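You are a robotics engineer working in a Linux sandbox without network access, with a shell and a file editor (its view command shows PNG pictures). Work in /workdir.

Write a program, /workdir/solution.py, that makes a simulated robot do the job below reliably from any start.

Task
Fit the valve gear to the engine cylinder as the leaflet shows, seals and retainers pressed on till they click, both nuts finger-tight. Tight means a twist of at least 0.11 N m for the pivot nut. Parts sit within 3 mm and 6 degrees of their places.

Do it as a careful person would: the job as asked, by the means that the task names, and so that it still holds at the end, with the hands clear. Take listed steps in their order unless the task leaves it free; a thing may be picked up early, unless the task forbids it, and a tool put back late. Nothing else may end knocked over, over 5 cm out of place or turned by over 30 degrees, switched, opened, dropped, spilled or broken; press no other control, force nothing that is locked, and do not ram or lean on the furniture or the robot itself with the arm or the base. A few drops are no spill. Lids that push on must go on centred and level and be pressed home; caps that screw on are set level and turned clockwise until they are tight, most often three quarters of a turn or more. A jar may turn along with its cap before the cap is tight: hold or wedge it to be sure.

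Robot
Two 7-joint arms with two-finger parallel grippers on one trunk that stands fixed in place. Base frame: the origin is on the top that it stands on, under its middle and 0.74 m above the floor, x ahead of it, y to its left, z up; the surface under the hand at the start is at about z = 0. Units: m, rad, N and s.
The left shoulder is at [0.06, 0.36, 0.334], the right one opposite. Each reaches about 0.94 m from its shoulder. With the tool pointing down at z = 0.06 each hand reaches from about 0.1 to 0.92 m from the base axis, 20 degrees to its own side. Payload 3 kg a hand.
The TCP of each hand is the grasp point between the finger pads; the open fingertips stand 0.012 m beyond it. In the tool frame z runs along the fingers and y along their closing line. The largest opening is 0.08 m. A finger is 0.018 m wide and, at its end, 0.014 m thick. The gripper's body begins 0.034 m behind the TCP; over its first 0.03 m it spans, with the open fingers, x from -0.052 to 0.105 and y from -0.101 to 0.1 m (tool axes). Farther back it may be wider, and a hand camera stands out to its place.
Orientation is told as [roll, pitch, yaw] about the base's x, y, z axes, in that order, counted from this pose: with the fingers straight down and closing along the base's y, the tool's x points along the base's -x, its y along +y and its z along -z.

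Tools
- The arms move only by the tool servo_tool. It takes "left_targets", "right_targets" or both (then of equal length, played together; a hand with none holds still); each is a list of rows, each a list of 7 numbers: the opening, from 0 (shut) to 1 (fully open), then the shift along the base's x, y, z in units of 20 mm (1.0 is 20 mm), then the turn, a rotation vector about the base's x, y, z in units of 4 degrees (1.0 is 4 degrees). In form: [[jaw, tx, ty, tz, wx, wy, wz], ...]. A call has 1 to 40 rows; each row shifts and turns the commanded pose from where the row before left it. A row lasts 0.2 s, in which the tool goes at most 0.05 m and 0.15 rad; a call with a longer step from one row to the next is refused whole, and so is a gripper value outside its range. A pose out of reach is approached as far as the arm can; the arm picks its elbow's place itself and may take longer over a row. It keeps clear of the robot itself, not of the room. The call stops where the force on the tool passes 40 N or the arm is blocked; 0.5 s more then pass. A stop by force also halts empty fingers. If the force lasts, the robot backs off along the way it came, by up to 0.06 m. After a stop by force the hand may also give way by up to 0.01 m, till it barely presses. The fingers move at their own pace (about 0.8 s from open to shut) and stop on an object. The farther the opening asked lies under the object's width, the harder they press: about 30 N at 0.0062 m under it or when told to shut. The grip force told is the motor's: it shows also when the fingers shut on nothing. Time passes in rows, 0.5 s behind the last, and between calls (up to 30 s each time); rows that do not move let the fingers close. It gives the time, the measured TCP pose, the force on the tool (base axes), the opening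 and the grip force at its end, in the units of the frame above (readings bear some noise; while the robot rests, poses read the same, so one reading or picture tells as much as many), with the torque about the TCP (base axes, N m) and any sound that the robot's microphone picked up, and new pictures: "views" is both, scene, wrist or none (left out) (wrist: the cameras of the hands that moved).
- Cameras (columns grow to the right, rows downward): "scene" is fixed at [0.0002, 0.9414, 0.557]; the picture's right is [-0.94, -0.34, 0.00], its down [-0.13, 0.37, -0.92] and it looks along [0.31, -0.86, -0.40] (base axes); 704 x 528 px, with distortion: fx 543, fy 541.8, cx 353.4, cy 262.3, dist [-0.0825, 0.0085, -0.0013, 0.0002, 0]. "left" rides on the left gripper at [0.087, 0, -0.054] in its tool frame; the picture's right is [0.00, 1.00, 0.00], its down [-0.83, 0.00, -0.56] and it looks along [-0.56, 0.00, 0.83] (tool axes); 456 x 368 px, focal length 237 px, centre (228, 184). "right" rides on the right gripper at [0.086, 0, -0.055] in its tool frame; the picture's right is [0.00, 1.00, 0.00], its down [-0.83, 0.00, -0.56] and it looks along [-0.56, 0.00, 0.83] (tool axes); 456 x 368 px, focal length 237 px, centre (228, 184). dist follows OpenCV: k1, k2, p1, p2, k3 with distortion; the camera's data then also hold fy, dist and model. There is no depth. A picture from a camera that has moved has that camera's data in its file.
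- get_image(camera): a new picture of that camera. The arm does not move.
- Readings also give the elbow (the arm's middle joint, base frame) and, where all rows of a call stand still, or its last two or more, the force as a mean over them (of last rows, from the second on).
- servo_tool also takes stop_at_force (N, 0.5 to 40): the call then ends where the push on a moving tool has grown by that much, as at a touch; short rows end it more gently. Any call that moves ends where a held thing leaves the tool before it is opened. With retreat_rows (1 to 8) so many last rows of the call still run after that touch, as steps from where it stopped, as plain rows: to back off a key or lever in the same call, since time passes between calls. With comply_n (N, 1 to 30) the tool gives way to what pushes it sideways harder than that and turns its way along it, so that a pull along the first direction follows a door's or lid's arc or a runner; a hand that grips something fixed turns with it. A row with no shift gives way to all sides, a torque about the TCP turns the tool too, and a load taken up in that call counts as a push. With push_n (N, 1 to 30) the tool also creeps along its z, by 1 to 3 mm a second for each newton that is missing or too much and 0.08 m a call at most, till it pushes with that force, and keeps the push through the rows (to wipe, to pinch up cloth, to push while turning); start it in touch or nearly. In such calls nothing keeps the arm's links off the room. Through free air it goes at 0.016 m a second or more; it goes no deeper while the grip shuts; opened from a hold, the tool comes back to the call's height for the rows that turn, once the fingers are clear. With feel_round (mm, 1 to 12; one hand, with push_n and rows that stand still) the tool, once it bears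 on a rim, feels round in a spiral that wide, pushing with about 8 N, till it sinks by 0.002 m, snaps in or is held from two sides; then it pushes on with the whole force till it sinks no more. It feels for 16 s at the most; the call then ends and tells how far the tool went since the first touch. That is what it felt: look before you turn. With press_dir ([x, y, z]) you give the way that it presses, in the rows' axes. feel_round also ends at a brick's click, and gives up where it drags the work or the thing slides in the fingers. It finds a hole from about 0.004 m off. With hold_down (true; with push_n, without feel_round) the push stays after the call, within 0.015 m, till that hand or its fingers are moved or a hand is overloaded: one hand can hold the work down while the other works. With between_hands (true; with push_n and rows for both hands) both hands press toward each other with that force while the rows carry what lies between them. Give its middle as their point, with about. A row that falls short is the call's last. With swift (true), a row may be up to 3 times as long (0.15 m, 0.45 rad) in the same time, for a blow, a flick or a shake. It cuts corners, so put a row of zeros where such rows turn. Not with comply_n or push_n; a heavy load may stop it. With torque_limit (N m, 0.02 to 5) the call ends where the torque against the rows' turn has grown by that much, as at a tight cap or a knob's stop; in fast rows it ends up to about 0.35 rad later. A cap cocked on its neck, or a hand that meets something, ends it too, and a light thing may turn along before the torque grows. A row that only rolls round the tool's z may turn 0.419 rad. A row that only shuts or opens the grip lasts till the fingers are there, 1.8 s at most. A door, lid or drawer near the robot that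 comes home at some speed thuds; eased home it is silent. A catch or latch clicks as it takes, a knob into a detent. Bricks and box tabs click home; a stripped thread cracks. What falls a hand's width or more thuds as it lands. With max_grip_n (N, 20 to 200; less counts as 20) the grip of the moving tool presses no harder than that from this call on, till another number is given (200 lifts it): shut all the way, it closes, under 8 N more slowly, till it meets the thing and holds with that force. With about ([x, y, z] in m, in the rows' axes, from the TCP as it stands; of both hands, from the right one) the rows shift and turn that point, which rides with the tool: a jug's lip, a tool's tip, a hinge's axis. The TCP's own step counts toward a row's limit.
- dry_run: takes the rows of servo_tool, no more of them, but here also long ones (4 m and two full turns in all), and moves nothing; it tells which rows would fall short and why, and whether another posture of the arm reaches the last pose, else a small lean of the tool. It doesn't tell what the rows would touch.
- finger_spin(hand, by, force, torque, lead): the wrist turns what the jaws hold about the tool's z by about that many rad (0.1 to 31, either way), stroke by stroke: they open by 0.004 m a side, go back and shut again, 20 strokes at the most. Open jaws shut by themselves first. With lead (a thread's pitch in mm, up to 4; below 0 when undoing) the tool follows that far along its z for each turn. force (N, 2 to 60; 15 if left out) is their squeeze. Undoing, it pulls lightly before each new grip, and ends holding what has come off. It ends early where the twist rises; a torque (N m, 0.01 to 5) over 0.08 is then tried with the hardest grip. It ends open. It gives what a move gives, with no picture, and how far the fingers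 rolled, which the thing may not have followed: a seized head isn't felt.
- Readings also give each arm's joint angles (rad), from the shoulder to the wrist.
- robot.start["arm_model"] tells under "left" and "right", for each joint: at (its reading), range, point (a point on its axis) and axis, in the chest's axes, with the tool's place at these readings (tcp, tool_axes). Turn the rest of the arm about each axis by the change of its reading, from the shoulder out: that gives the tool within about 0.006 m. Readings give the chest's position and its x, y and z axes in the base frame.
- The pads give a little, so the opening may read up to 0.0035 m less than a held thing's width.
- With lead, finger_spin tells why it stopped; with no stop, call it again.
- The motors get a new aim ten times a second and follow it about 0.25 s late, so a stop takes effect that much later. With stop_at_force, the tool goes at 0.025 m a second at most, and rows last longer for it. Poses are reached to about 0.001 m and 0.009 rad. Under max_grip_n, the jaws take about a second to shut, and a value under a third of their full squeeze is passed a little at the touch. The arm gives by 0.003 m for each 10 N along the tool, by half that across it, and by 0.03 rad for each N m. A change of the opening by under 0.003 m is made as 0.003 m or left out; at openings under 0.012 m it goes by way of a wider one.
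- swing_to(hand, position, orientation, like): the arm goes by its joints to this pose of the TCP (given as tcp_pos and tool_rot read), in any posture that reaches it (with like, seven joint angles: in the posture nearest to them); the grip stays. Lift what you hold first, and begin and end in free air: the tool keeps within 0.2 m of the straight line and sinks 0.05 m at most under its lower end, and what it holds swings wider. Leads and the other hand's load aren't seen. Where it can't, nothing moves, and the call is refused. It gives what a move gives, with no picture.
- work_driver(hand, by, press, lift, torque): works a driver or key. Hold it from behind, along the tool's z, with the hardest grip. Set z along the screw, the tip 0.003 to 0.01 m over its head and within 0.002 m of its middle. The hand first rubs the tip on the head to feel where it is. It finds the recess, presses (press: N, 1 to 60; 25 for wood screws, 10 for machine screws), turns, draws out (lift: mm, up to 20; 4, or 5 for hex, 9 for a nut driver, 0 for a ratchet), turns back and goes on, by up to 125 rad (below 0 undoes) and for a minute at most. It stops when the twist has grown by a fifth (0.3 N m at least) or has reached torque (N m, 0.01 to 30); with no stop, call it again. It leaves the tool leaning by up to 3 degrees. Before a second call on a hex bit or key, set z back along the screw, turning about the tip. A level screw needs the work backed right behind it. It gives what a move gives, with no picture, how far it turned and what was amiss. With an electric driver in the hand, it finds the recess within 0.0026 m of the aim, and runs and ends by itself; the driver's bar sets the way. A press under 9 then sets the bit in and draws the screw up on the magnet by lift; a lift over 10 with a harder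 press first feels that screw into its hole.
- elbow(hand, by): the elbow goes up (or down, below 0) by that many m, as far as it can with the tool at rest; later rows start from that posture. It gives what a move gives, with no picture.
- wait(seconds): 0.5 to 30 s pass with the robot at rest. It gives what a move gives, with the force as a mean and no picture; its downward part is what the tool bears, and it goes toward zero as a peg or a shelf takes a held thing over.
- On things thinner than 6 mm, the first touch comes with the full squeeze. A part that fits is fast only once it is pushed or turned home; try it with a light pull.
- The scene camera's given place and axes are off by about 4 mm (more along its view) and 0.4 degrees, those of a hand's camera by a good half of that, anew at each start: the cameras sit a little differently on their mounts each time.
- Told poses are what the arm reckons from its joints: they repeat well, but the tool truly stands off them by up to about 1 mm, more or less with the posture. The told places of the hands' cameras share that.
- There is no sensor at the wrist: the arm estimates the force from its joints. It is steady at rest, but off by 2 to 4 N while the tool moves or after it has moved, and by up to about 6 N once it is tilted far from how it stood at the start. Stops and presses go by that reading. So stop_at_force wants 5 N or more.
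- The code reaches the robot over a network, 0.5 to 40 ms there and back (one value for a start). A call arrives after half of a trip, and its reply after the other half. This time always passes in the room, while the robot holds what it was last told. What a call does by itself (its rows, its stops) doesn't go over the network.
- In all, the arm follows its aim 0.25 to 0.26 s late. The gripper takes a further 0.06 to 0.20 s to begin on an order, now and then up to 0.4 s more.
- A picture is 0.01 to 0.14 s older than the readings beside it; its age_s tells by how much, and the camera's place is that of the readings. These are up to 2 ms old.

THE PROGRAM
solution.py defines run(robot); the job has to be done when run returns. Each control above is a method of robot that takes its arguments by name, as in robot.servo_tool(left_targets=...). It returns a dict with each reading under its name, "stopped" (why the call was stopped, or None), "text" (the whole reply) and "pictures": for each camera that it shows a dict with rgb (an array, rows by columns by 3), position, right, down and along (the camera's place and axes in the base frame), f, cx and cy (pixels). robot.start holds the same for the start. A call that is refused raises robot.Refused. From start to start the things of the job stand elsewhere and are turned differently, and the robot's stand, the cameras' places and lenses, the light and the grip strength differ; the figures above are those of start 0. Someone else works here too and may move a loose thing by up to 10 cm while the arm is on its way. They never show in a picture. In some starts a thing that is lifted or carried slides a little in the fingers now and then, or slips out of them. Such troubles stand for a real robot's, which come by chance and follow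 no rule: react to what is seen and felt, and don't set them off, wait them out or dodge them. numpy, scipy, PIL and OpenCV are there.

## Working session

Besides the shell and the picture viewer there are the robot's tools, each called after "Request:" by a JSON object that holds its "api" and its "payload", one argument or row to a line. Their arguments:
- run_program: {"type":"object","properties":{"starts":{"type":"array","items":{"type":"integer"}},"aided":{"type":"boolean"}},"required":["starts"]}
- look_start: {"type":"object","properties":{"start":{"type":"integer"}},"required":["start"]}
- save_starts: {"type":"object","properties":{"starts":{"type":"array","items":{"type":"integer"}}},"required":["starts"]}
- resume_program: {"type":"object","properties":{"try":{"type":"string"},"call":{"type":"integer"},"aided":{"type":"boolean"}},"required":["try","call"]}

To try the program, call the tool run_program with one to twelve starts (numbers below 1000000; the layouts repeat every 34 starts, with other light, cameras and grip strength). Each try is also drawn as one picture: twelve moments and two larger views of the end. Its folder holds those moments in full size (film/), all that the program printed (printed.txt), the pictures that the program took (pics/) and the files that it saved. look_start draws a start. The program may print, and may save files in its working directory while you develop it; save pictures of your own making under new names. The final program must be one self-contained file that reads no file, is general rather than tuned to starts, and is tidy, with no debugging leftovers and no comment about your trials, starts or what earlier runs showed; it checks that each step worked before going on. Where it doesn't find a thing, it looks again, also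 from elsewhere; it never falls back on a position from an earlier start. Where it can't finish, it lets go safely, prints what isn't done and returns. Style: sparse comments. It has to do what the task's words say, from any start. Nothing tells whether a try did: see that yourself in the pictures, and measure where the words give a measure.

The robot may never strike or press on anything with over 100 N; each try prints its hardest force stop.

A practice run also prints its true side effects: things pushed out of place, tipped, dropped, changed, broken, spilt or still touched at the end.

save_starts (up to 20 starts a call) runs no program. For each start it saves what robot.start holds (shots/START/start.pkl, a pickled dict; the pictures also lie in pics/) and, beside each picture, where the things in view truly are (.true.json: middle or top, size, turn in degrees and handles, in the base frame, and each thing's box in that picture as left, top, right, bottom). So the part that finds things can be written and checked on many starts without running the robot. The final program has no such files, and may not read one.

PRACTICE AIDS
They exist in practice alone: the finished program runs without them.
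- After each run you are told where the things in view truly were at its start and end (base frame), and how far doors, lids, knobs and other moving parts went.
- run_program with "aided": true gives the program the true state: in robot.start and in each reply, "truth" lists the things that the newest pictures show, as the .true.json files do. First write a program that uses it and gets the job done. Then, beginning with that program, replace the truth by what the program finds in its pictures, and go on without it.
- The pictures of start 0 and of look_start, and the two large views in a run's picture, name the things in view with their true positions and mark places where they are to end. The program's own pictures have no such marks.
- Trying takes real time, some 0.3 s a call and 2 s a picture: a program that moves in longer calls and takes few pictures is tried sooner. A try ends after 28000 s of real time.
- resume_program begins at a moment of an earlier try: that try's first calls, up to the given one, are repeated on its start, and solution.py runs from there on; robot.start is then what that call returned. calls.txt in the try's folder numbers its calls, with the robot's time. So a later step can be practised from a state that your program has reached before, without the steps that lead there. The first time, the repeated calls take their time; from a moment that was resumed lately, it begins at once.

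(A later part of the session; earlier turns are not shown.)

View /workdir/v/a.png

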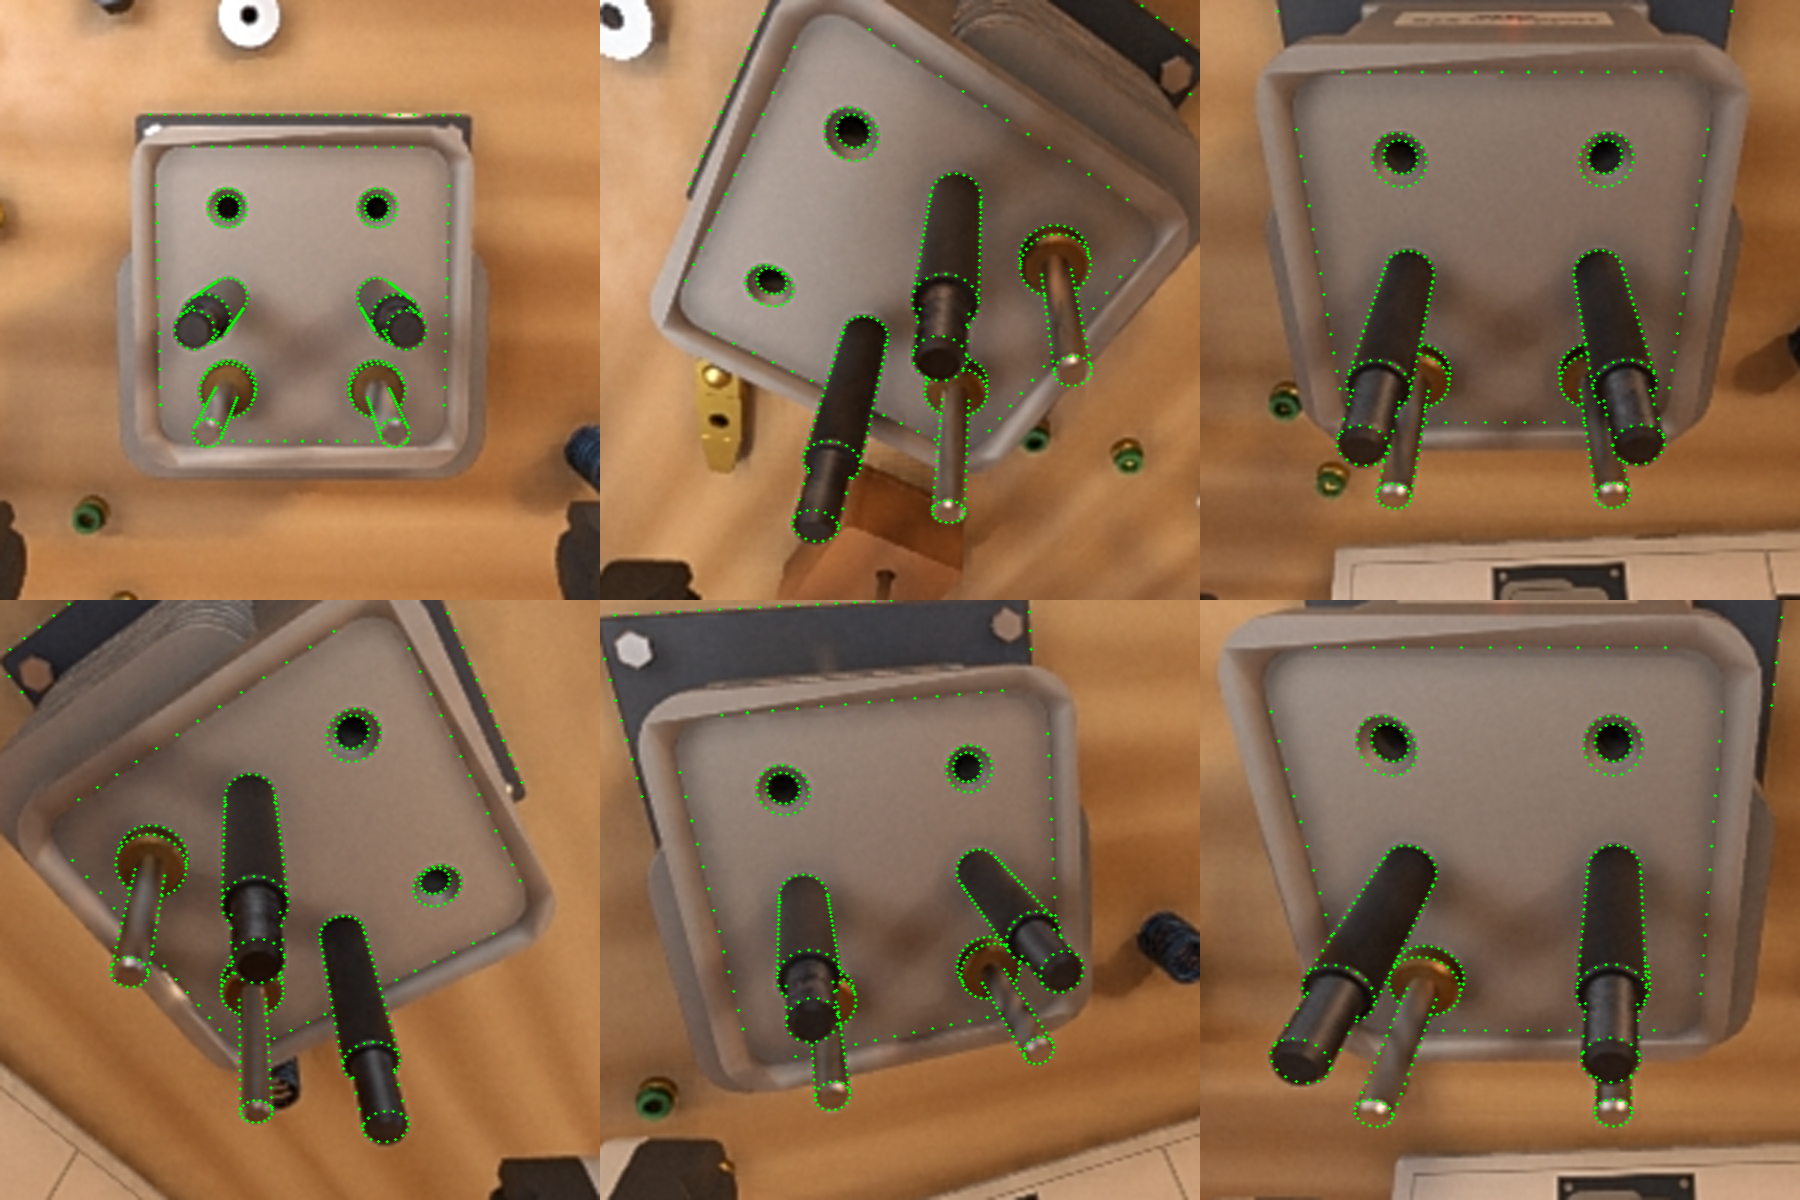

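```bash
cd /workdir && ls -la . src tools runs && cat src/*.py
```

```text
.:
total 44
drwxr-xr-x  9 agent agent 4096 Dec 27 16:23 .
drwxr-xr-x 22 root  root  4096 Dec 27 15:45 ..
drwxr-xr-x  2 agent agent 4096 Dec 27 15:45 pics
drwxr-xr-x 19 agent agent 4096 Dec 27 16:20 runs
drwxr-xr-x 36 agent agent 4096 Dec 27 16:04 shots
-rw-r--r--  1 agent agent 3482 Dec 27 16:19 solution.py
drwxr-xr-x  2 agent agent 4096 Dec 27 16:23 src
drwxr-xr-x  3 agent agent 4096 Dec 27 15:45 start0
drwxr-xr-x  2 agent agent 4096 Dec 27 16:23 tools
drwxr-xr-x  2 agent agent 4096 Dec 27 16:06 v

runs:
total 76
drwxr-xr-x 19 agent agent 4096 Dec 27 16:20 .
drwxr-xr-x  9 agent agent 4096 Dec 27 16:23 ..
drwxr-xr-x  3 agent agent 4096 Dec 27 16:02 002_start1
drwxr-xr-x  4 agent agent 4096 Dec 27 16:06 004_start0
drwxr-xr-x  4 agent agent 4096 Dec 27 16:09 005_start0
drwxr-xr-x  4 agent agent 4096 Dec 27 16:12 006_start0
drwxr-xr-x  4 agent agent 4096 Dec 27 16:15 007_start0
drwxr-xr-x  4 agent agent 4096 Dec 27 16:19 008_start1
drwxr-xr-x  4 agent agent 4096 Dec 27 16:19 008_start4
drwxr-xr-x  4 agent agent 4096 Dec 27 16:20 009_start0
drwxr-xr-x  4 agent agent 4096 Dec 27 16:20 009_start12
drwxr-xr-x  4 agent agent 4096 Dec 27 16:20 009_start16
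drwxr-xr-x  4 agent agent 4096 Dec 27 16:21 009_start17
drwxr-xr-x  4 agent agent 4096 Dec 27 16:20 009_start18
drwxr-xr-x  4 agent agent 4096 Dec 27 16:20 009_start2
drwxr-xr-x  4 agent agent 4096 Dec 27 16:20 009_start25
drwxr-xr-x  4 agent agent 4096 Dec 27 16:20 009_start31
drwxr-xr-x  4 agent agent 4096 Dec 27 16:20 009_start6
drwxr-xr-x  4 agent agent 4096 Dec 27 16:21 009_start8

src:
total 28
drwxr-xr-x 2 agent agent 4096 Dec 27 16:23 .
drwxr-xr-x 9 agent agent 4096 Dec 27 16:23 ..
-rw-r--r-- 1 agent agent 1655 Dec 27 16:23 10_geom.py
-rw-r--r-- 1 agent agent 3865 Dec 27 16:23 20_shape.py
-rw-r--r-- 1 agent agent  320 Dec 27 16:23 25_models.py
-rw-r--r-- 1 agent agent 6591 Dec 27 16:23 30_view.py

tools:
total 48
drwxr-xr-x 2 agent agent 4096 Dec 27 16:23 .
drwxr-xr-x 9 agent agent 4096 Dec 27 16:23 ..
-rw-r--r-- 1 agent agent 1435 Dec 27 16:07 ba0.py
-rw-r--r-- 1 agent agent 2158 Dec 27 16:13 base.py
-rw-r--r-- 1 agent agent 2210 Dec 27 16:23 dev.py
-rw-r--r-- 1 agent agent 3871 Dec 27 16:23 dims.py
-rwxr-xr-x 1 agent agent   48 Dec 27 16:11 last.sh
-rw-r--r-- 1 agent agent  512 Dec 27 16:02 lay.py
-rw-r--r-- 1 agent agent 1450 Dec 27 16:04 lay2.py
-rw-r--r-- 1 agent agent  543 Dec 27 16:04 mont.py
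-rw-r--r-- 1 agent agent 2582 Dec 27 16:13 ov0.py
-rw-r--r-- 1 agent agent  989 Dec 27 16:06 sheet.py
"""Fits seals, springs, retainers, push rods, rocker arms and nuts to the engine cylinder."""
import itertools

import cv2
import numpy as np
from scipy import ndimage
from scipy.spatial.transform import Rotation

MM = 0.001
UP = np.array([0.0, 0.0, 1.0])
FINGERS_DOWN = np.diag([-1.0, 1.0, -1.0])


class Trouble(Exception):
    """A step did not work out."""


def turn(*vector):
    return Rotation.from_rotvec(vector).as_matrix()


def turn_of(matrix):
    return Rotation.from_matrix(matrix).as_rotvec()


def attitude(yaw=0.0, pitch=0.0, roll=0.0):
    return turn(0, 0, yaw) @ turn(0, pitch, 0) @ turn(roll, 0, 0) @ FINGERS_DOWN


def wrap(angle):
    return (angle + np.pi) % (2 * np.pi) - np.pi


def norm(vectors):
    return np.linalg.norm(vectors, axis=-1)


def unit(vectors):
    return vectors / np.maximum(norm(vectors), 1e-12)[..., None]


class Pose:
    def __init__(self, place=(0, 0, 0), axes=np.eye(3)):
        self.p, self.R = np.array(place, float), np.array(axes, float)

    @staticmethod
    def flat(x, y, z=0.0, yaw=0.0):
        return Pose((x, y, z), turn(0, 0, yaw))

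    @staticmethod
    def step(six):
        return Pose(six[:3], turn(*six[3:6]))

    @property
    def yaw(self):
        return np.arctan2(self.R[1, 0], self.R[0, 0])

    def __matmul__(self, other):
        return Pose(self(other.p), self.R @ other.R)

    def __call__(self, points):
        return np.asarray(points) @ self.R.T + self.p

    def inverse(self):
        return Pose(-self.R.T @ self.p, self.R.T)

    def shifted(self, by):
        return Pose(self.p + by, self.R)

    def raised(self, by):
        return self.shifted(by * UP)


class Shape:
    """The visible edges of a rigid thing, built from sizes in mm.

    An edge's sign is +1 where its outer side is the brighter one, 0 where that is open.
    """

    def __init__(self):
        self.fixed, self.walls, self.posts, self.boxes = [], [], [], []

    def _add(self, points, along, outward, sign):
        columns = np.broadcast_arrays(np.array(points) * MM, along, outward)
        self.fixed.append(np.c_[np.hstack(columns), np.full(len(points), sign)])
        return self

    def ring(self, x, y, z, radius, sign=0):
        angle = np.linspace(0, 2 * np.pi, int(np.clip(4 * radius, 16, 40)), endpoint=False)
        outward = np.c_[np.cos(angle), np.sin(angle), 0 * angle]
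        return self._add(radius * outward + (x, y, z), np.cross(UP, outward), outward, sign)

    def line(self, start, end, sign=0, pitch=4):
        start, end = np.array(start, float), np.array(end, float)
        count = max(2, int(norm(end - start) / pitch))
        points = start + (end - start) * ((np.arange(count) + 0.5) / count)[:, None]
        along = unit(end - start)
        return self._add(points, along, np.cross(along, UP), sign)

    def outline(self, corners, z, sign=0, pitch=4, skip=0.0):
        """Corners go anticlockwise; skip leaves out that much at each one."""
        corners = np.c_[corners, np.full(len(corners), z)]
        for start, end in zip(corners, np.roll(corners, -1, 0)):
            gap = skip * unit(end - start)
            self.line(start + gap, end - gap, sign, pitch)
        return self

    def wall(self, x, y, low, high, radius, sign=0, pitch=2.5):
        for z in np.linspace(low, high, max(2, int((high - low) / pitch))):
            self.walls.append([x * MM, y * MM, z * MM, radius * MM, sign])
        return self

    def post(self, x, y, low, high, radius):
        self.posts.append(np.array([x, y, low, high, radius]) * MM)
        return self

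    def box(self, low, high):
        self.boxes.append(np.array([low, high]) * MM)
        return self

    def hides(self, points, eye):
        rays = eye - points
        rays[np.abs(rays) < 1e-9] = 1e-9
        hidden = np.zeros(len(points), bool)
        for x, y, low, high, radius in self.posts:
            offset = points[:, :2] - (x, y)
            a = np.sum(rays[:, :2] ** 2, 1)
            b = np.sum(offset * rays[:, :2], 1)
            root = b * b - a * (np.sum(offset ** 2, 1) - radius ** 2)
            half = np.sqrt(np.maximum(root, 0))
            ends = (np.array([[low], [high]]) - points[:, 2]) / rays[:, 2]
            enter = np.maximum((-b - half) / a, ends.min(0))
            leave = np.minimum((-b + half) / a, ends.max(0))
            hidden |= (leave > np.maximum(enter, 0) + 1e-4) & (enter < 1)
        for corners in self.boxes:
            ends = (corners[:, None] - points) / rays
            enter, leave = ends.min(0).max(1), ends.max(0).min(1)
            hidden |= (leave > np.maximum(enter, 0) + 1e-4) & (enter < 1)
        return hidden

    def edges(self, eye):
        """Rows of point, tangent, outward direction and sign, as seen from the eye."""
        rows = list(self.fixed)
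        if self.walls:
            walls = np.array(self.walls)
            toward = (eye - walls[:, :3]) * (1, 1, 0)
            cosine = np.minimum(walls[:, 3] / norm(toward), 1)[:, None]
            toward = unit(toward)
            for side in (1, -1):
                outward = cosine * toward + side * np.sqrt(1 - cosine ** 2) * np.cross(UP, toward)
                points = walls[:, :3] + walls[:, 3:4] * outward
                rows.append(np.c_[points, np.tile(UP, (len(walls), 1)), outward, walls[:, 4]])
        rows = np.vstack(rows)
        return rows[~self.hides(rows[:, :3], eye)]


def rectangle(x0, x1, half_width):
    return [(x1, -half_width), (x1, half_width), (x0, half_width), (x0, -half_width)]


def block(x, y, z):
    return np.array(list(itertools.product(x, y, z))) * MM


# One finger from its pad outward, in the tool's frame.
FINGER = [block((-9, 9), (-0.5, 14), (-7, 12)),
          np.r_[block((-9, 9), (7, 15), (-5,)), block((-11, 11), (14, 27), (-26,))],
          block((-11, 11), (4, 27), (-45, -26))]

class View:
    """One picture of a hand's camera."""

    def __init__(self, picture, arm):
        self.arm, self.opening = arm, arm.opening
        self.told = camera_pose(picture)
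        self.tool = self.told @ arm.mount.inverse()
        self.rgb = picture["rgb"].astype(np.float32)
        self.size = np.array(self.rgb.shape[1::-1])
        self.focal = np.array([picture["f"], picture.get("fy", picture["f"])])
        self.centre = np.array([picture["cx"], picture["cy"]]) - 0.5
        if picture.get("dist") is not None:
            lens = np.c_[np.r_[np.diag(self.focal), [[0, 0]]], np.r_[self.centre, 1]]
            self.rgb = cv2.undistort(self.rgb, lens, np.array(picture["dist"], float))
        self.smooth = cv2.GaussianBlur(self.rgb, (0, 0), 0.6)
        self.clear = np.ones(self.rgb.shape[:2], np.float32)
        for side in (1, -1):
            for piece in FINGER:
                self.cover(self.tool((piece + (0, self.opening / 2, 0)) * (1, side, 1)))

    @property
    def camera(self):
        return self.told @ self.arm.fix

    def pixels(self, local):
        return self.centre + self.focal * local[..., :2] / np.maximum(local[..., 2:], 1e-3)

    def project(self, points):
        return self.pixels(self.camera.inverse()(points))

    def on_plane(self, pixels, z):
        camera = self.camera
        flat = (np.asarray(pixels) - self.centre) / self.focal
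        rays = np.concatenate([flat, np.ones_like(flat[..., :1])], -1) @ camera.R.T
        return camera.p + rays * ((z - camera.p[2]) / np.minimum(rays[..., 2:], -1e-3))

    def cover(self, corners, mask=None, margin=3):
        """Marks what lies behind a convex solid as out of sight."""
        mask = self.clear if mask is None else mask
        hull = cv2.convexHull(np.clip(self.project(corners), -5000, 5000).round().astype(np.int32))
        cv2.fillConvexPoly(mask, hull, 0)
        cv2.polylines(mask, [hull], True, 0, 2 * margin)

    def sees(self, pixels, mask=None):
        inside = np.all((pixels > 3) & (pixels < self.size - 4), -1)
        return inside & (sample(self.clear if mask is None else mask, pixels) > 0.99)

    def trace(self, rows, placed):
        """Pixels and outward normals of edge rows; placed is the thing in the camera's frame."""
        pixels = self.pixels(placed(rows[:, :3]))
        along = unit(self.pixels(placed(rows[:, :3] + 1e-4 * rows[:, 3:6])) - pixels)
        normals = np.c_[along[:, 1], -along[:, 0]]
        outward = self.pixels(placed(rows[:, :3] + 1e-4 * rows[:, 6:9])) - pixels
        return pixels, normals * np.where(np.sum(normals * outward, 1) < 0, -1, 1)[:, None]

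    def nearest_edges(self, pixels, normals, signs, reach):
        """Offsets along the normals to the likeliest edge within reach, with weights."""
        steps = np.arange(-reach - 1.5, reach + 1.6, 0.5)
        lines = pixels[:, None] + normals[:, None] * steps[:, None]
        along = np.c_[normals[:, 1], -normals[:, 0]][:, None]
        profile = sum(sample(self.smooth, lines + k * along) for k in (-0.8, 0, 0.8)) / 3
        slope = profile[:, 2:] - profile[:, :-2]
        strength = np.where(signs[:, None] == 0, norm(slope) / np.sqrt(3),
                            np.maximum(signs[:, None] * slope.mean(-1), 0))
        before, middle, after = strength[:, :-2], strength[:, 1:-1], strength[:, 2:]
        steps = steps[2:-2]
        peaks = (middle >= before) & (middle > after)
        merit = peaks * middle / (middle + 12) * np.exp(-0.7 * (steps / reach) ** 2)
        best = np.arange(len(pixels)), merit.argmax(1)
        bend = np.minimum(before[best] - 2 * middle[best] + after[best], -1e-6)
        offset = steps[best[1]] + 0.5 * np.clip(0.5 * (before[best] - after[best]) / bend, -1, 1)
        return offset, peaks[best] * middle[best] ** 2 / (middle[best] ** 2 + 5 ** 2)


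def camera_pose(picture):
    axes = np.c_[picture["right"], picture["down"], picture["along"]]
    return Pose(picture["position"], Rotation.from_matrix(axes).as_matrix())


def sample(image, pixels):
    flat = np.clip(np.asarray(pixels, np.float32).reshape(-1, 2), -1e4, 1e4)
    padded = np.zeros((-(-max(len(flat), 1) // 512) * 512, 2), np.float32)
    padded[:len(flat)] = flat
    values = cv2.remap(image, padded.reshape(-1, 512, 2), None, cv2.INTER_LINEAR,
                       borderMode=cv2.BORDER_REPLICATE)
    values = values.reshape(-1, *image.shape[2:])[:len(flat)]
    return values.reshape(*np.shape(pixels)[:-1], *image.shape[2:])


def fit_edges(shape, views, place, guess, spread, reaches=(5, 3, 2, 1.5, 1.5), held=False,
              prior=None):
    """Moves a shape till its edges lie on those of the pictures.

    place(values, view) is the shape's pose in that camera's frame; spread is how far the values
    may be off the prior. Gives the values and the share of edges met in each picture.
    """
    values, spread = np.array(guess, float), np.array(spread, float)
    prior = values.copy() if prior is None else np.array(prior, float)
    for reach in reaches:
        matches = []
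        for view in views:
            placed = place(values, view)
            rows = shape.edges(placed.inverse().p)
            pixels, normals = view.trace(rows, placed)
            seen = view.sees(pixels, np.ones_like(view.clear) if held else None)
            rows, pixels, normals = rows[seen], pixels[seen], normals[seen]
            offset, weight = view.nearest_edges(pixels, normals, rows[:, 9], reach)
            matches.append((view, rows[:, :3], normals, np.sum(pixels * normals, 1) + offset, weight))

        def misses(trial):
            return [np.sum(view.pixels(place(trial, view)(points)) * normals, 1) - target
                    for view, points, normals, target, _ in matches]

        weights = np.concatenate([match[4] for match in matches])
        error = np.concatenate(misses(values))
        slopes = np.column_stack([(np.concatenate(misses(values + 1e-3 * step)) - error) / 1e-3
                                  for step in np.diag(spread)])
        change = np.zeros(len(values))
        for _ in range(5):
            trust = weights / (1 + ((error + slopes @ change) / (0.3 * reach)) ** 2) ** 2
            change = -np.linalg.solve(slopes.T @ (trust[:, None] * slopes) + np.eye(len(values)),
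                                      slopes.T @ (trust * error) + (values - prior) / spread)
        values += change * spread
    support = [np.sum(match[4] * (np.abs(miss) < 0.8)) / max(len(miss), 20)
               for match, miss in zip(matches, misses(values))]
    return values, np.array(support)
```

```bash
cd /workdir && cat tools/dev.py tools/dims.py tools/base.py tools/sheet.py tools/last.sh; cat solution.py
```

```text
import glob,pickle,json,os,sys
import numpy as np
src=''.join(open(f).read() for f in sorted(glob.glob('/workdir/src/*.py')))
exec(compile(src,'src','exec'),globals())
np.set_printoptions(precision=2,suppress=True,linewidth=170)
class FakeArm:
    def __init__(s,start,h):
        s.name=h; s.opening=.08; s.fix=Pose()
        tool=Pose(start[h+'_tcp_pos'],Rotation.from_euler('xyz',start[h+'_tool_rot']).as_matrix()@FINGERS_DOWN)
        s.mount=tool.inverse()@camera_pose(start['pictures'][h])
def load(d):
    """views of an old-style log: returns arms, views by hand, truth"""
    n=int(d.rstrip('/').split('start')[-1]); st=pickle.load(open(f'/workdir/shots/{n}/start.pkl','rb'))
    arms={h:FakeArm(st,h) for h in('left','right')}; V={'left':[],'right':[]}; T={}
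    for name,k,o in pickle.load(open(d+'/log.pkl','rb')):
        for h in arms:
            if h+'_grip_width' in o: arms[h].opening=o[h+'_grip_width']
        for h,p in o.get('pictures',{}).items():
            if h in V: V[h].append(View(p,arms[h])); V[h][-1].truth=o.get('truth')
        for t in o.get('truth',[]): T[(t['name'],*t['centre'])]=t
    return arms,V,list(T.values())
def engine_truth(T):
    r=np.mean([t['centre'] for t in T if t['name']=='push rod'],0); return np.array([r[0]-.08,r[1]+.2,0])
def draw(view,items,centre=None,half=90,sc=4,gam=1):
    """items: (shape, pose in camera)"""
    c=view.pixels(items[0][1](centre if centre is not None else [0,0,0])).astype(int)
    x0,y0=np.clip(c-half,0,view.size-2*half)
    im=(255*(view.rgb[y0:y0+2*half,x0:x0+2*half,::-1]/255)**gam).astype(np.uint8)
    im=cv2.resize(im,None,fx=sc,fy=sc,interpolation=cv2.INTER_CUBIC)
    for sh,pl in items:
        rows=sh.edges(pl.inverse().p); px=view.pixels(pl(rows[:,:3])); ok=view.sees(px)
        for p,o in zip((px-[x0,y0]+.5)*sc-.5,ok): cv2.circle(im,tuple(np.int32(p*8)),8,(0,255,0) if o else (255,0,255),-1,cv2.LINE_AA,3)
    return im
def sheet(ims,cols,fn='/workdir/v/a.png'):
    ims=list(ims)
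    while len(ims)%cols: ims.append(np.zeros_like(ims[0]))
    cv2.imwrite(fn,np.vstack([np.hstack(ims[i:i+cols]) for i in range(0,len(ims),cols)]))
DATA=sorted(glob.glob('/workdir/runs/008_*')+glob.glob('/workdir/runs/009_*'))
exec(open('/workdir/tools/dev.py').read())
D=dict(hx=-25,vx=26,y=21,hr=3.5,hz=103,deck=105,sr=5,sh=148,tr=3.9,tz=165,tt=167,ttr=2.5,gr=7.5,gz=110,vr=3,vz=150,px=65,py=70,pz=10,ix=41,iy=41,cr=5.5)
def feats(D):
    F={}
    def S(n): return F.setdefault(n,Shape())
    for y in(-D['y'],D['y']):
        S('hole').ring(D['hx'],y,D['hz'],D['hr'],1); S('chamfer').ring(D['hx'],y,D['deck'],D['cr'])
        S('stud').wall(0,y,D['deck']+2,D['sh']-2,D['sr'],1); S('foot').ring(0,y,D['deck'],D['sr'],1)
        S('thread').wall(0,y,D['sh']+3,D['tz']-1,D['tr'],1); S('top').ring(0,y,D['tz'],D['tr'],1); S('shoulder').ring(0,y,D['sh'],D['sr'],0)
        S('guide0').ring(D['vx'],y,D['deck'],D['gr'],0); S('guide1').ring(D['vx'],y,D['gz'],D['gr'],0)
        S('stem').wall(D['vx'],y,D['gz']+3,D['vz']-1,D['vr']); S('stemtop').ring(D['vx'],y,D['vz'],D['vr'])
    S('plate').outline(rectangle(-D['px'],D['px'],D['py']),D['pz'],1,6,3)
    S('inner').outline(rectangle(-D['ix'],D['ix'],D['iy']),D['deck'],0,5,8)
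    for s in F.values():
        for y in(-D['y'],D['y']):
            s.post(0,y,100,D['sh'],D['sr']-.3).post(0,y,100,D['tz']-.2,D['tr']-.3).post(D['vx'],y,100,D['gz']-.3,D['gr']-.3).post(D['vx'],y,100,D['vz']-.3,D['vr']-.3)
        s.box((-48,-49,11),(48,49,100)).box((-20,-57,20),(57,57,95))
    return F
def merged(F):
    s=Shape()
    for f in F.values(): s.fixed+=f.fixed; s.walls+=f.walls; s.posts=f.posts; s.boxes=f.boxes
    return s
sets=[]
for d in DATA:
    arms,V,T=load(d); E=engine_truth(T)
    for h,vs in V.items():
        vs=vs[5:] if h=='left' else vs[3:]
        if vs: sets.append([d,h,vs,E,np.r_[np.zeros(6),E,0]])
place=lambda x,v:(v.told@Pose.step(x)).inverse()@Pose.flat(*x[6:])
sp=[.003]*3+[.005]*3+[.005,.005,.003,.02]
if __name__=='__main__':
  keys=[k for k in D if k not in('tt','ttr')]
  for it in range(4):
    F=feats(D); sh=merged(F); H=np.eye(len(keys))*1.; g=np.zeros(len(keys)); stat={n:[] for n in F}
    Fd=[feats({**D,k:D[k]+.01}) for k in keys]
    for s in sets:
        pri=np.r_[np.zeros(6),s[3],0]
        s[4],sup=fit_edges(sh,s[2],place,s[4],sp,(10,7,5,3,2,1.5) if it==0 else (2,1.5),prior=pri)
        if it==3: print(s[0][-10:],s[1],np.r_[s[4][:6],s[4][6:9]-s[3],s[4][9]]*1000,sup)
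        J=[];r=[];W=[]
        for v in s[2]:
            pl=place(s[4],v); eye=pl.inverse().p; pls=[place(s[4]+1e-3*st,v) for st in np.diag(sp)]
            for n,f in F.items():
                def allrows(f):
                    p,b=f.posts,f.boxes; f.posts=[];f.boxes=[]; rr=f.edges(eye); f.posts,f.boxes=p,b; return rr
                rows=allrows(f); px,nr=v.trace(rows,pl); ok=v.sees(px)&~f.hides(rows[:,:3],eye)
                if not ok.any(): continue
                off,w=v.nearest_edges(px[ok],nr[ok],rows[ok,9],2.5 if it<2 else 1.5)
                cols=[]
                for fd in Fd:
                    r2=allrows(fd[n]); cols.append(np.sum((v.pixels(pl(r2[:,:3]))-px)*nr,1)[ok]/.01 if len(r2)==len(rows) else np.zeros(ok.sum()))
                cols+=[np.sum((v.pixels(p2(rows[:,:3]))-px)*nr,1)[ok]/1e-3 for p2 in pls]
                J.append(np.array(cols).T); r.append(off); W.append(w/(1+(off/(1. if it<2 else .5))**2)**2); stat[n].append(np.c_[off,w])
        J=np.vstack(J);r=np.concatenate(r);W=np.concatenate(W); A=J.T@(W[:,None]*J); b=J.T@(W*r); m=len(keys)
        A[m:,m:]+=np.eye(10)*10; b[m:]-=10*(s[4]-pri)/sp
        K=A[:m,m:]@np.linalg.inv(A[m:,m:]); H+=A[:m,:m]-K@A[m:,:m]; g+=b[:m]-K@b[m:]
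    for k,dv in zip(keys,np.linalg.solve(H,g)): D[k]+=dv*1.3
    print({k:round(float(D[k]),2) for k in keys})
  for n,a in stat.items():
    a=np.vstack(a); print(n,len(a),'w %.2f inl %.2f med %.2f mad %.2f'%(a[:,1].mean(),np.mean(a[:,1]*(abs(a[:,0])<.8)),np.median(a[a[:,1]>.5,0]),np.median(abs(a[a[:,1]>.5,0]))))
  s=sets[2]; sheet([draw(v,[(merged(feats(D)),place(s[4],v))],[0,0,.12],100,3) for v in s[2]],3)
import numpy as np, pickle, json
from scipy.spatial.transform import Rotation as Rot
R0=np.diag([-1.,1,-1])
def ori(roll=0,pitch=0,yaw=0): return Rot.from_euler('xyz',[roll,pitch,yaw]).as_matrix()@R0
class H:
    def __init__(s,robot):
        s.r=robot; s.last=robot.start; s.jaw={'left':1.,'right':1.}; s.log=[]; s.cmd={h:s.pose(h) for h in ('left','right')}; s.quiet=False
    def pose(s,h):
        return np.array(s.last[h+'_tcp_pos']),ori(*s.last[h+'_tool_rot'])
    def call(s,name,**k):
        o=getattr(s.r,name)(**k)
        s.last={**s.last,**o}
        s.log.append((name,k,o))
        return o
    def move(s,h,p=None,R=None,jaw=None,step=.04,rs=.12,tail=0,**k):
        p0,Ra=s.cmd[h]
        p=p0 if p is None else np.array(p,float); R=Ra if R is None else R
        if jaw is not None: s.jaw[h]=jaw
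        w=Rot.from_matrix(R@Ra.T).as_rotvec(); d=p-p0
        n=int(max(1,np.ceil(np.linalg.norm(d)/step),np.ceil(np.linalg.norm(w)/rs)))
        rows=[[s.jaw[h],*(d/n/.02),*(w/n/np.radians(4))]]*n+[[s.jaw[h],0,0,0,0,0,0]]*tail
        rows=[[float(x) for x in r] for r in rows]
        while rows:
            o=s.call('servo_tool',**{h+'_targets':rows[:40]},**k); rows=rows[40:]
            if o['stopped']: print('STOP',o['stopped'][:70]); break
        q,Q=s.pose(h)
        s.cmd[h]=(q,Q) if o['stopped'] or 'push_n' in k else (p,R)
        if not s.quiet or o['stopped']: print(h,'t=%.1f'%o['t'],'at',q,'err',np.round((q-p)*1000,1),np.round(Rot.from_matrix(Q@R.T).as_rotvec(),4),'F',o[h+'_force'],'w',o[h+'_grip_width'],*[l for l in o['text'].split('\n') if not l.startswith(('t:','left_','right_','chest','left joints','right joints','stopped'))])
        return o
    def look(s,h):
        return s.call('get_image',camera=h)
    def save(s,fn='log.pkl'):
        pickle.dump(s.log,open(fn,'wb'))
    def fine(s,h,p,R,tol=.0003,**k):
        p=np.array(p); q0=s.quiet; s.quiet=True
        s.move(h,p,R,tail=1)
        for i in range(6):
            e=s.pose(h)[0]-p
            if np.hypot(*e[:2])<tol: break
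            s.move(h,s.cmd[h][0]-np.r_[e[:2],0]*.8,R,tail=1)
        s.quiet=q0
        print('fine',i,np.round(e*1000,1))
import sys,cv2,numpy as np,glob,os
# sheet.py out cols scale [rot] [crop=x0,y0,x1,y1] files...
out=sys.argv[1]; cols=int(sys.argv[2]); sc=float(sys.argv[3]); fs=sys.argv[4:]
rot=False; crop=None; gam=1
while fs and not os.path.exists(fs[0]):
    a=fs.pop(0)
    if a=='rot': rot=True
    elif a.startswith('crop='): crop=[int(x) for x in a[5:].split(',')]
    elif a.startswith('gam='): gam=float(a[4:])
ims=[]
for f in fs:
    im=cv2.imread(f)
    if crop: im=im[crop[1]:crop[3],crop[0]:crop[2]]
    if rot: im=im[::-1,::-1]
    if gam!=1: im=(255*(im/255.)**gam).astype(np.uint8)
    im=cv2.resize(im,None,fx=sc,fy=sc,interpolation=cv2.INTER_CUBIC if sc>=1 else cv2.INTER_AREA)
    if ims and im.shape!=ims[0].shape: im=cv2.resize(im,ims[0].shape[1::-1])
    cv2.putText(im,os.path.basename(f)[:-4],(3,14),0,.5,(0,255,255),1)
    ims.append(im)
while len(ims)%cols: ims.append(np.zeros_like(ims[0]))
cv2.imwrite(out,np.vstack([np.hstack(ims[i:i+cols]) for i in range(0,len(ims),cols)]))
ls -d /workdir/runs/* | tail -${1:-1} | head -1
import numpy as np, pickle, json
from scipy.spatial.transform import Rotation as Rot
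R0=np.diag([-1.,1,-1])
def ori(roll=0,pitch=0,yaw=0): return Rot.from_euler('xyz',[roll,pitch,yaw]).as_matrix()@R0
class H:
    def __init__(s,robot):
        s.r=robot; s.last=robot.start; s.jaw={'left':1.,'right':1.}; s.log=[]; s.cmd={h:s.pose(h) for h in ('left','right')}; s.quiet=False
    def pose(s,h):
        return np.array(s.last[h+'_tcp_pos']),ori(*s.last[h+'_tool_rot'])
    def call(s,name,**k):
        o=getattr(s.r,name)(**k)
        s.last={**s.last,**o}
        s.log.append((name,k,o))
        return o
    def move(s,h,p=None,R=None,jaw=None,step=.04,rs=.12,tail=0,**k):
        p0,Ra=s.cmd[h]
        p=p0 if p is None else np.array(p,float); R=Ra if R is None else R
        if jaw is not None: s.jaw[h]=jaw
        w=Rot.from_matrix(R@Ra.T).as_rotvec(); d=p-p0
        n=int(max(1,np.ceil(np.linalg.norm(d)/step),np.ceil(np.linalg.norm(w)/rs)))
        rows=[[s.jaw[h],*(d/n/.02),*(w/n/np.radians(4))]]*n+[[s.jaw[h],0,0,0,0,0,0]]*tail
        rows=[[float(x) for x in r] for r in rows]
        while rows:
            o=s.call('servo_tool',**{h+'_targets':rows[:40]},**k); rows=rows[40:]
            if o['stopped']: print('STOP',o['stopped'][:70]); break
        q,Q=s.pose(h)
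        s.cmd[h]=(q,Q) if o['stopped'] or 'push_n' in k else (p,R)
        if not s.quiet or o['stopped']: print(h,'t=%.1f'%o['t'],'at',q,'err',np.round((q-p)*1000,1),np.round(Rot.from_matrix(Q@R.T).as_rotvec(),4),'F',o[h+'_force'],'w',o[h+'_grip_width'],*[l for l in o['text'].split('\n') if not l.startswith(('t:','left_','right_','chest','left joints','right joints','stopped'))])
        return o
    def look(s,h):
        return s.call('get_image',camera=h)
    def save(s,fn='log.pkl'):
        pickle.dump(s.log,open(fn,'wb'))
    def fine(s,h,p,R,tol=.0003,**k):
        p=np.array(p); q0=s.quiet; s.quiet=True
        s.move(h,p,R,tail=1)
        for i in range(6):
            e=s.pose(h)[0]-p
            if np.hypot(*e[:2])<tol: break
            s.move(h,s.cmd[h][0]-np.r_[e[:2],0]*.8,R,tail=1)
        s.quiet=q0
        print('fine',i,np.round(e*1000,1))
def run(robot):
    h=H(robot); h.quiet=True
    T=robot.start['truth']
    rods=np.mean([t['centre'] for t in T if t['name']=='push rod'],0)
    E=np.array([rods[0]-.08,rods[1]+.2,0])
    MC=np.array([.087,0,-.054])
    def view(hand,c,pitch=.6,yaw=0,roll=0):
        R=ori(roll,pitch,yaw); o=h.move(hand,np.array(c)-R@MC,R,jaw=1,tail=1,views='wrist')
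    park={'left':[.32,max(.6,E[1]+.35),.36],'right':[.32,-.5,.36]}
    h.move('right',[.40,-.3,.38])
    view('left',[.33,.35,.50])
    for dx,dy in((.1,.22),(-.13,.22),(-.13,0),(.1,0)): view('left',E+[dx,dy,.35])
    def calib(hand):
        for p,roll,pitch,yaw in(([.03,0,.215],0,.5,0),([.02,.0,.195],0,0,-1.0),([.02,0,.195],0,0,0),([.02,0,.195],0,0,1.0),([.02,0,.20],.3,.2,0),([.026,.021,.185],0,0,0)):
            h.move(hand,E+p,ori(roll,pitch,yaw),tail=1,views='wrist')
        h.move(hand,E+[0,0,.3],ori())
    calib('left')
    o=[h.call('dry_run',left_targets=r) for r in ([[1,-14,12,0,0,0,0],[1,0,0,-14,0,0,0]],[[1,0,0,0,0,0,44],[1,0,0,0,0,0,22],[1,0,0,0,0,0,10]],[[1,0,-40,0,0,0,0]])]
    open('dry.txt','w').write(repr([{k:v for k,v in x.items() if k!='truth'} for x in o]))
    h.move('left',park['left'],ori())
    view('right',[.33,-.1,.50])
    for dx,dy in((-.13,-.22),(.1,-.22)): view('right',E+[dx,dy,.35])
    if E[1]<.2: calib('right')
    h.save()
```

View /workdir/start0/pics/000_scene.png

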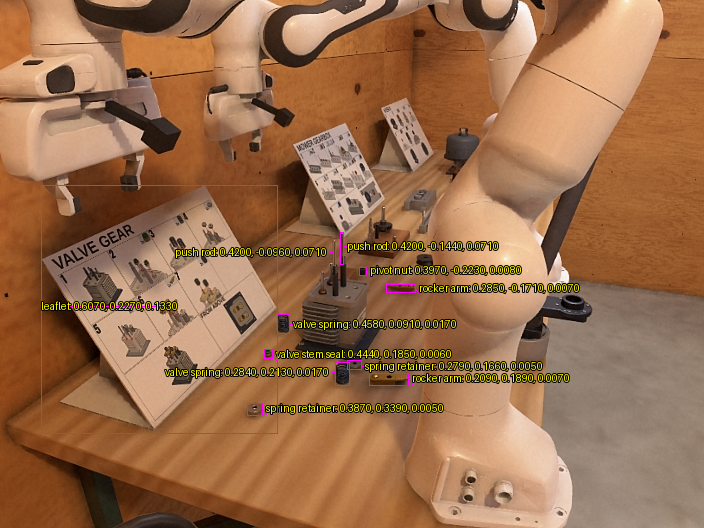

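```bash
cd /workdir && ls runs/009_start0/pics | head -50; python3 tools/sheet.py v/a.png 3 1.3 $(ls runs/009_start0/pics/*left.png | head -7 | tail -6)
```

```text
000_left.json
000_left.png
000_right.json
000_right.png
000_scene.json
000_scene.png
002_left.json
002_left.png
003_left.json
003_left.png
005_left.json
005_left.png
006_left.json
006_left.png
007_left.json
007_left.png
009_left.json
009_left.png
010_left.json
010_left.png
011_left.json
011_left.png
013_left.json
013_left.png
014_left.json
014_left.png
016_left.json
016_left.png
023_right.json
023_right.png
024_right.json
024_right.png
025_right.json
025_right.png
027_right.json
027_right.png
028_right.json
028_right.png
029_right.json
029_right.png
031_right.json
031_right.png
032_right.json
032_right.png
034_right.json
034_right.png
```

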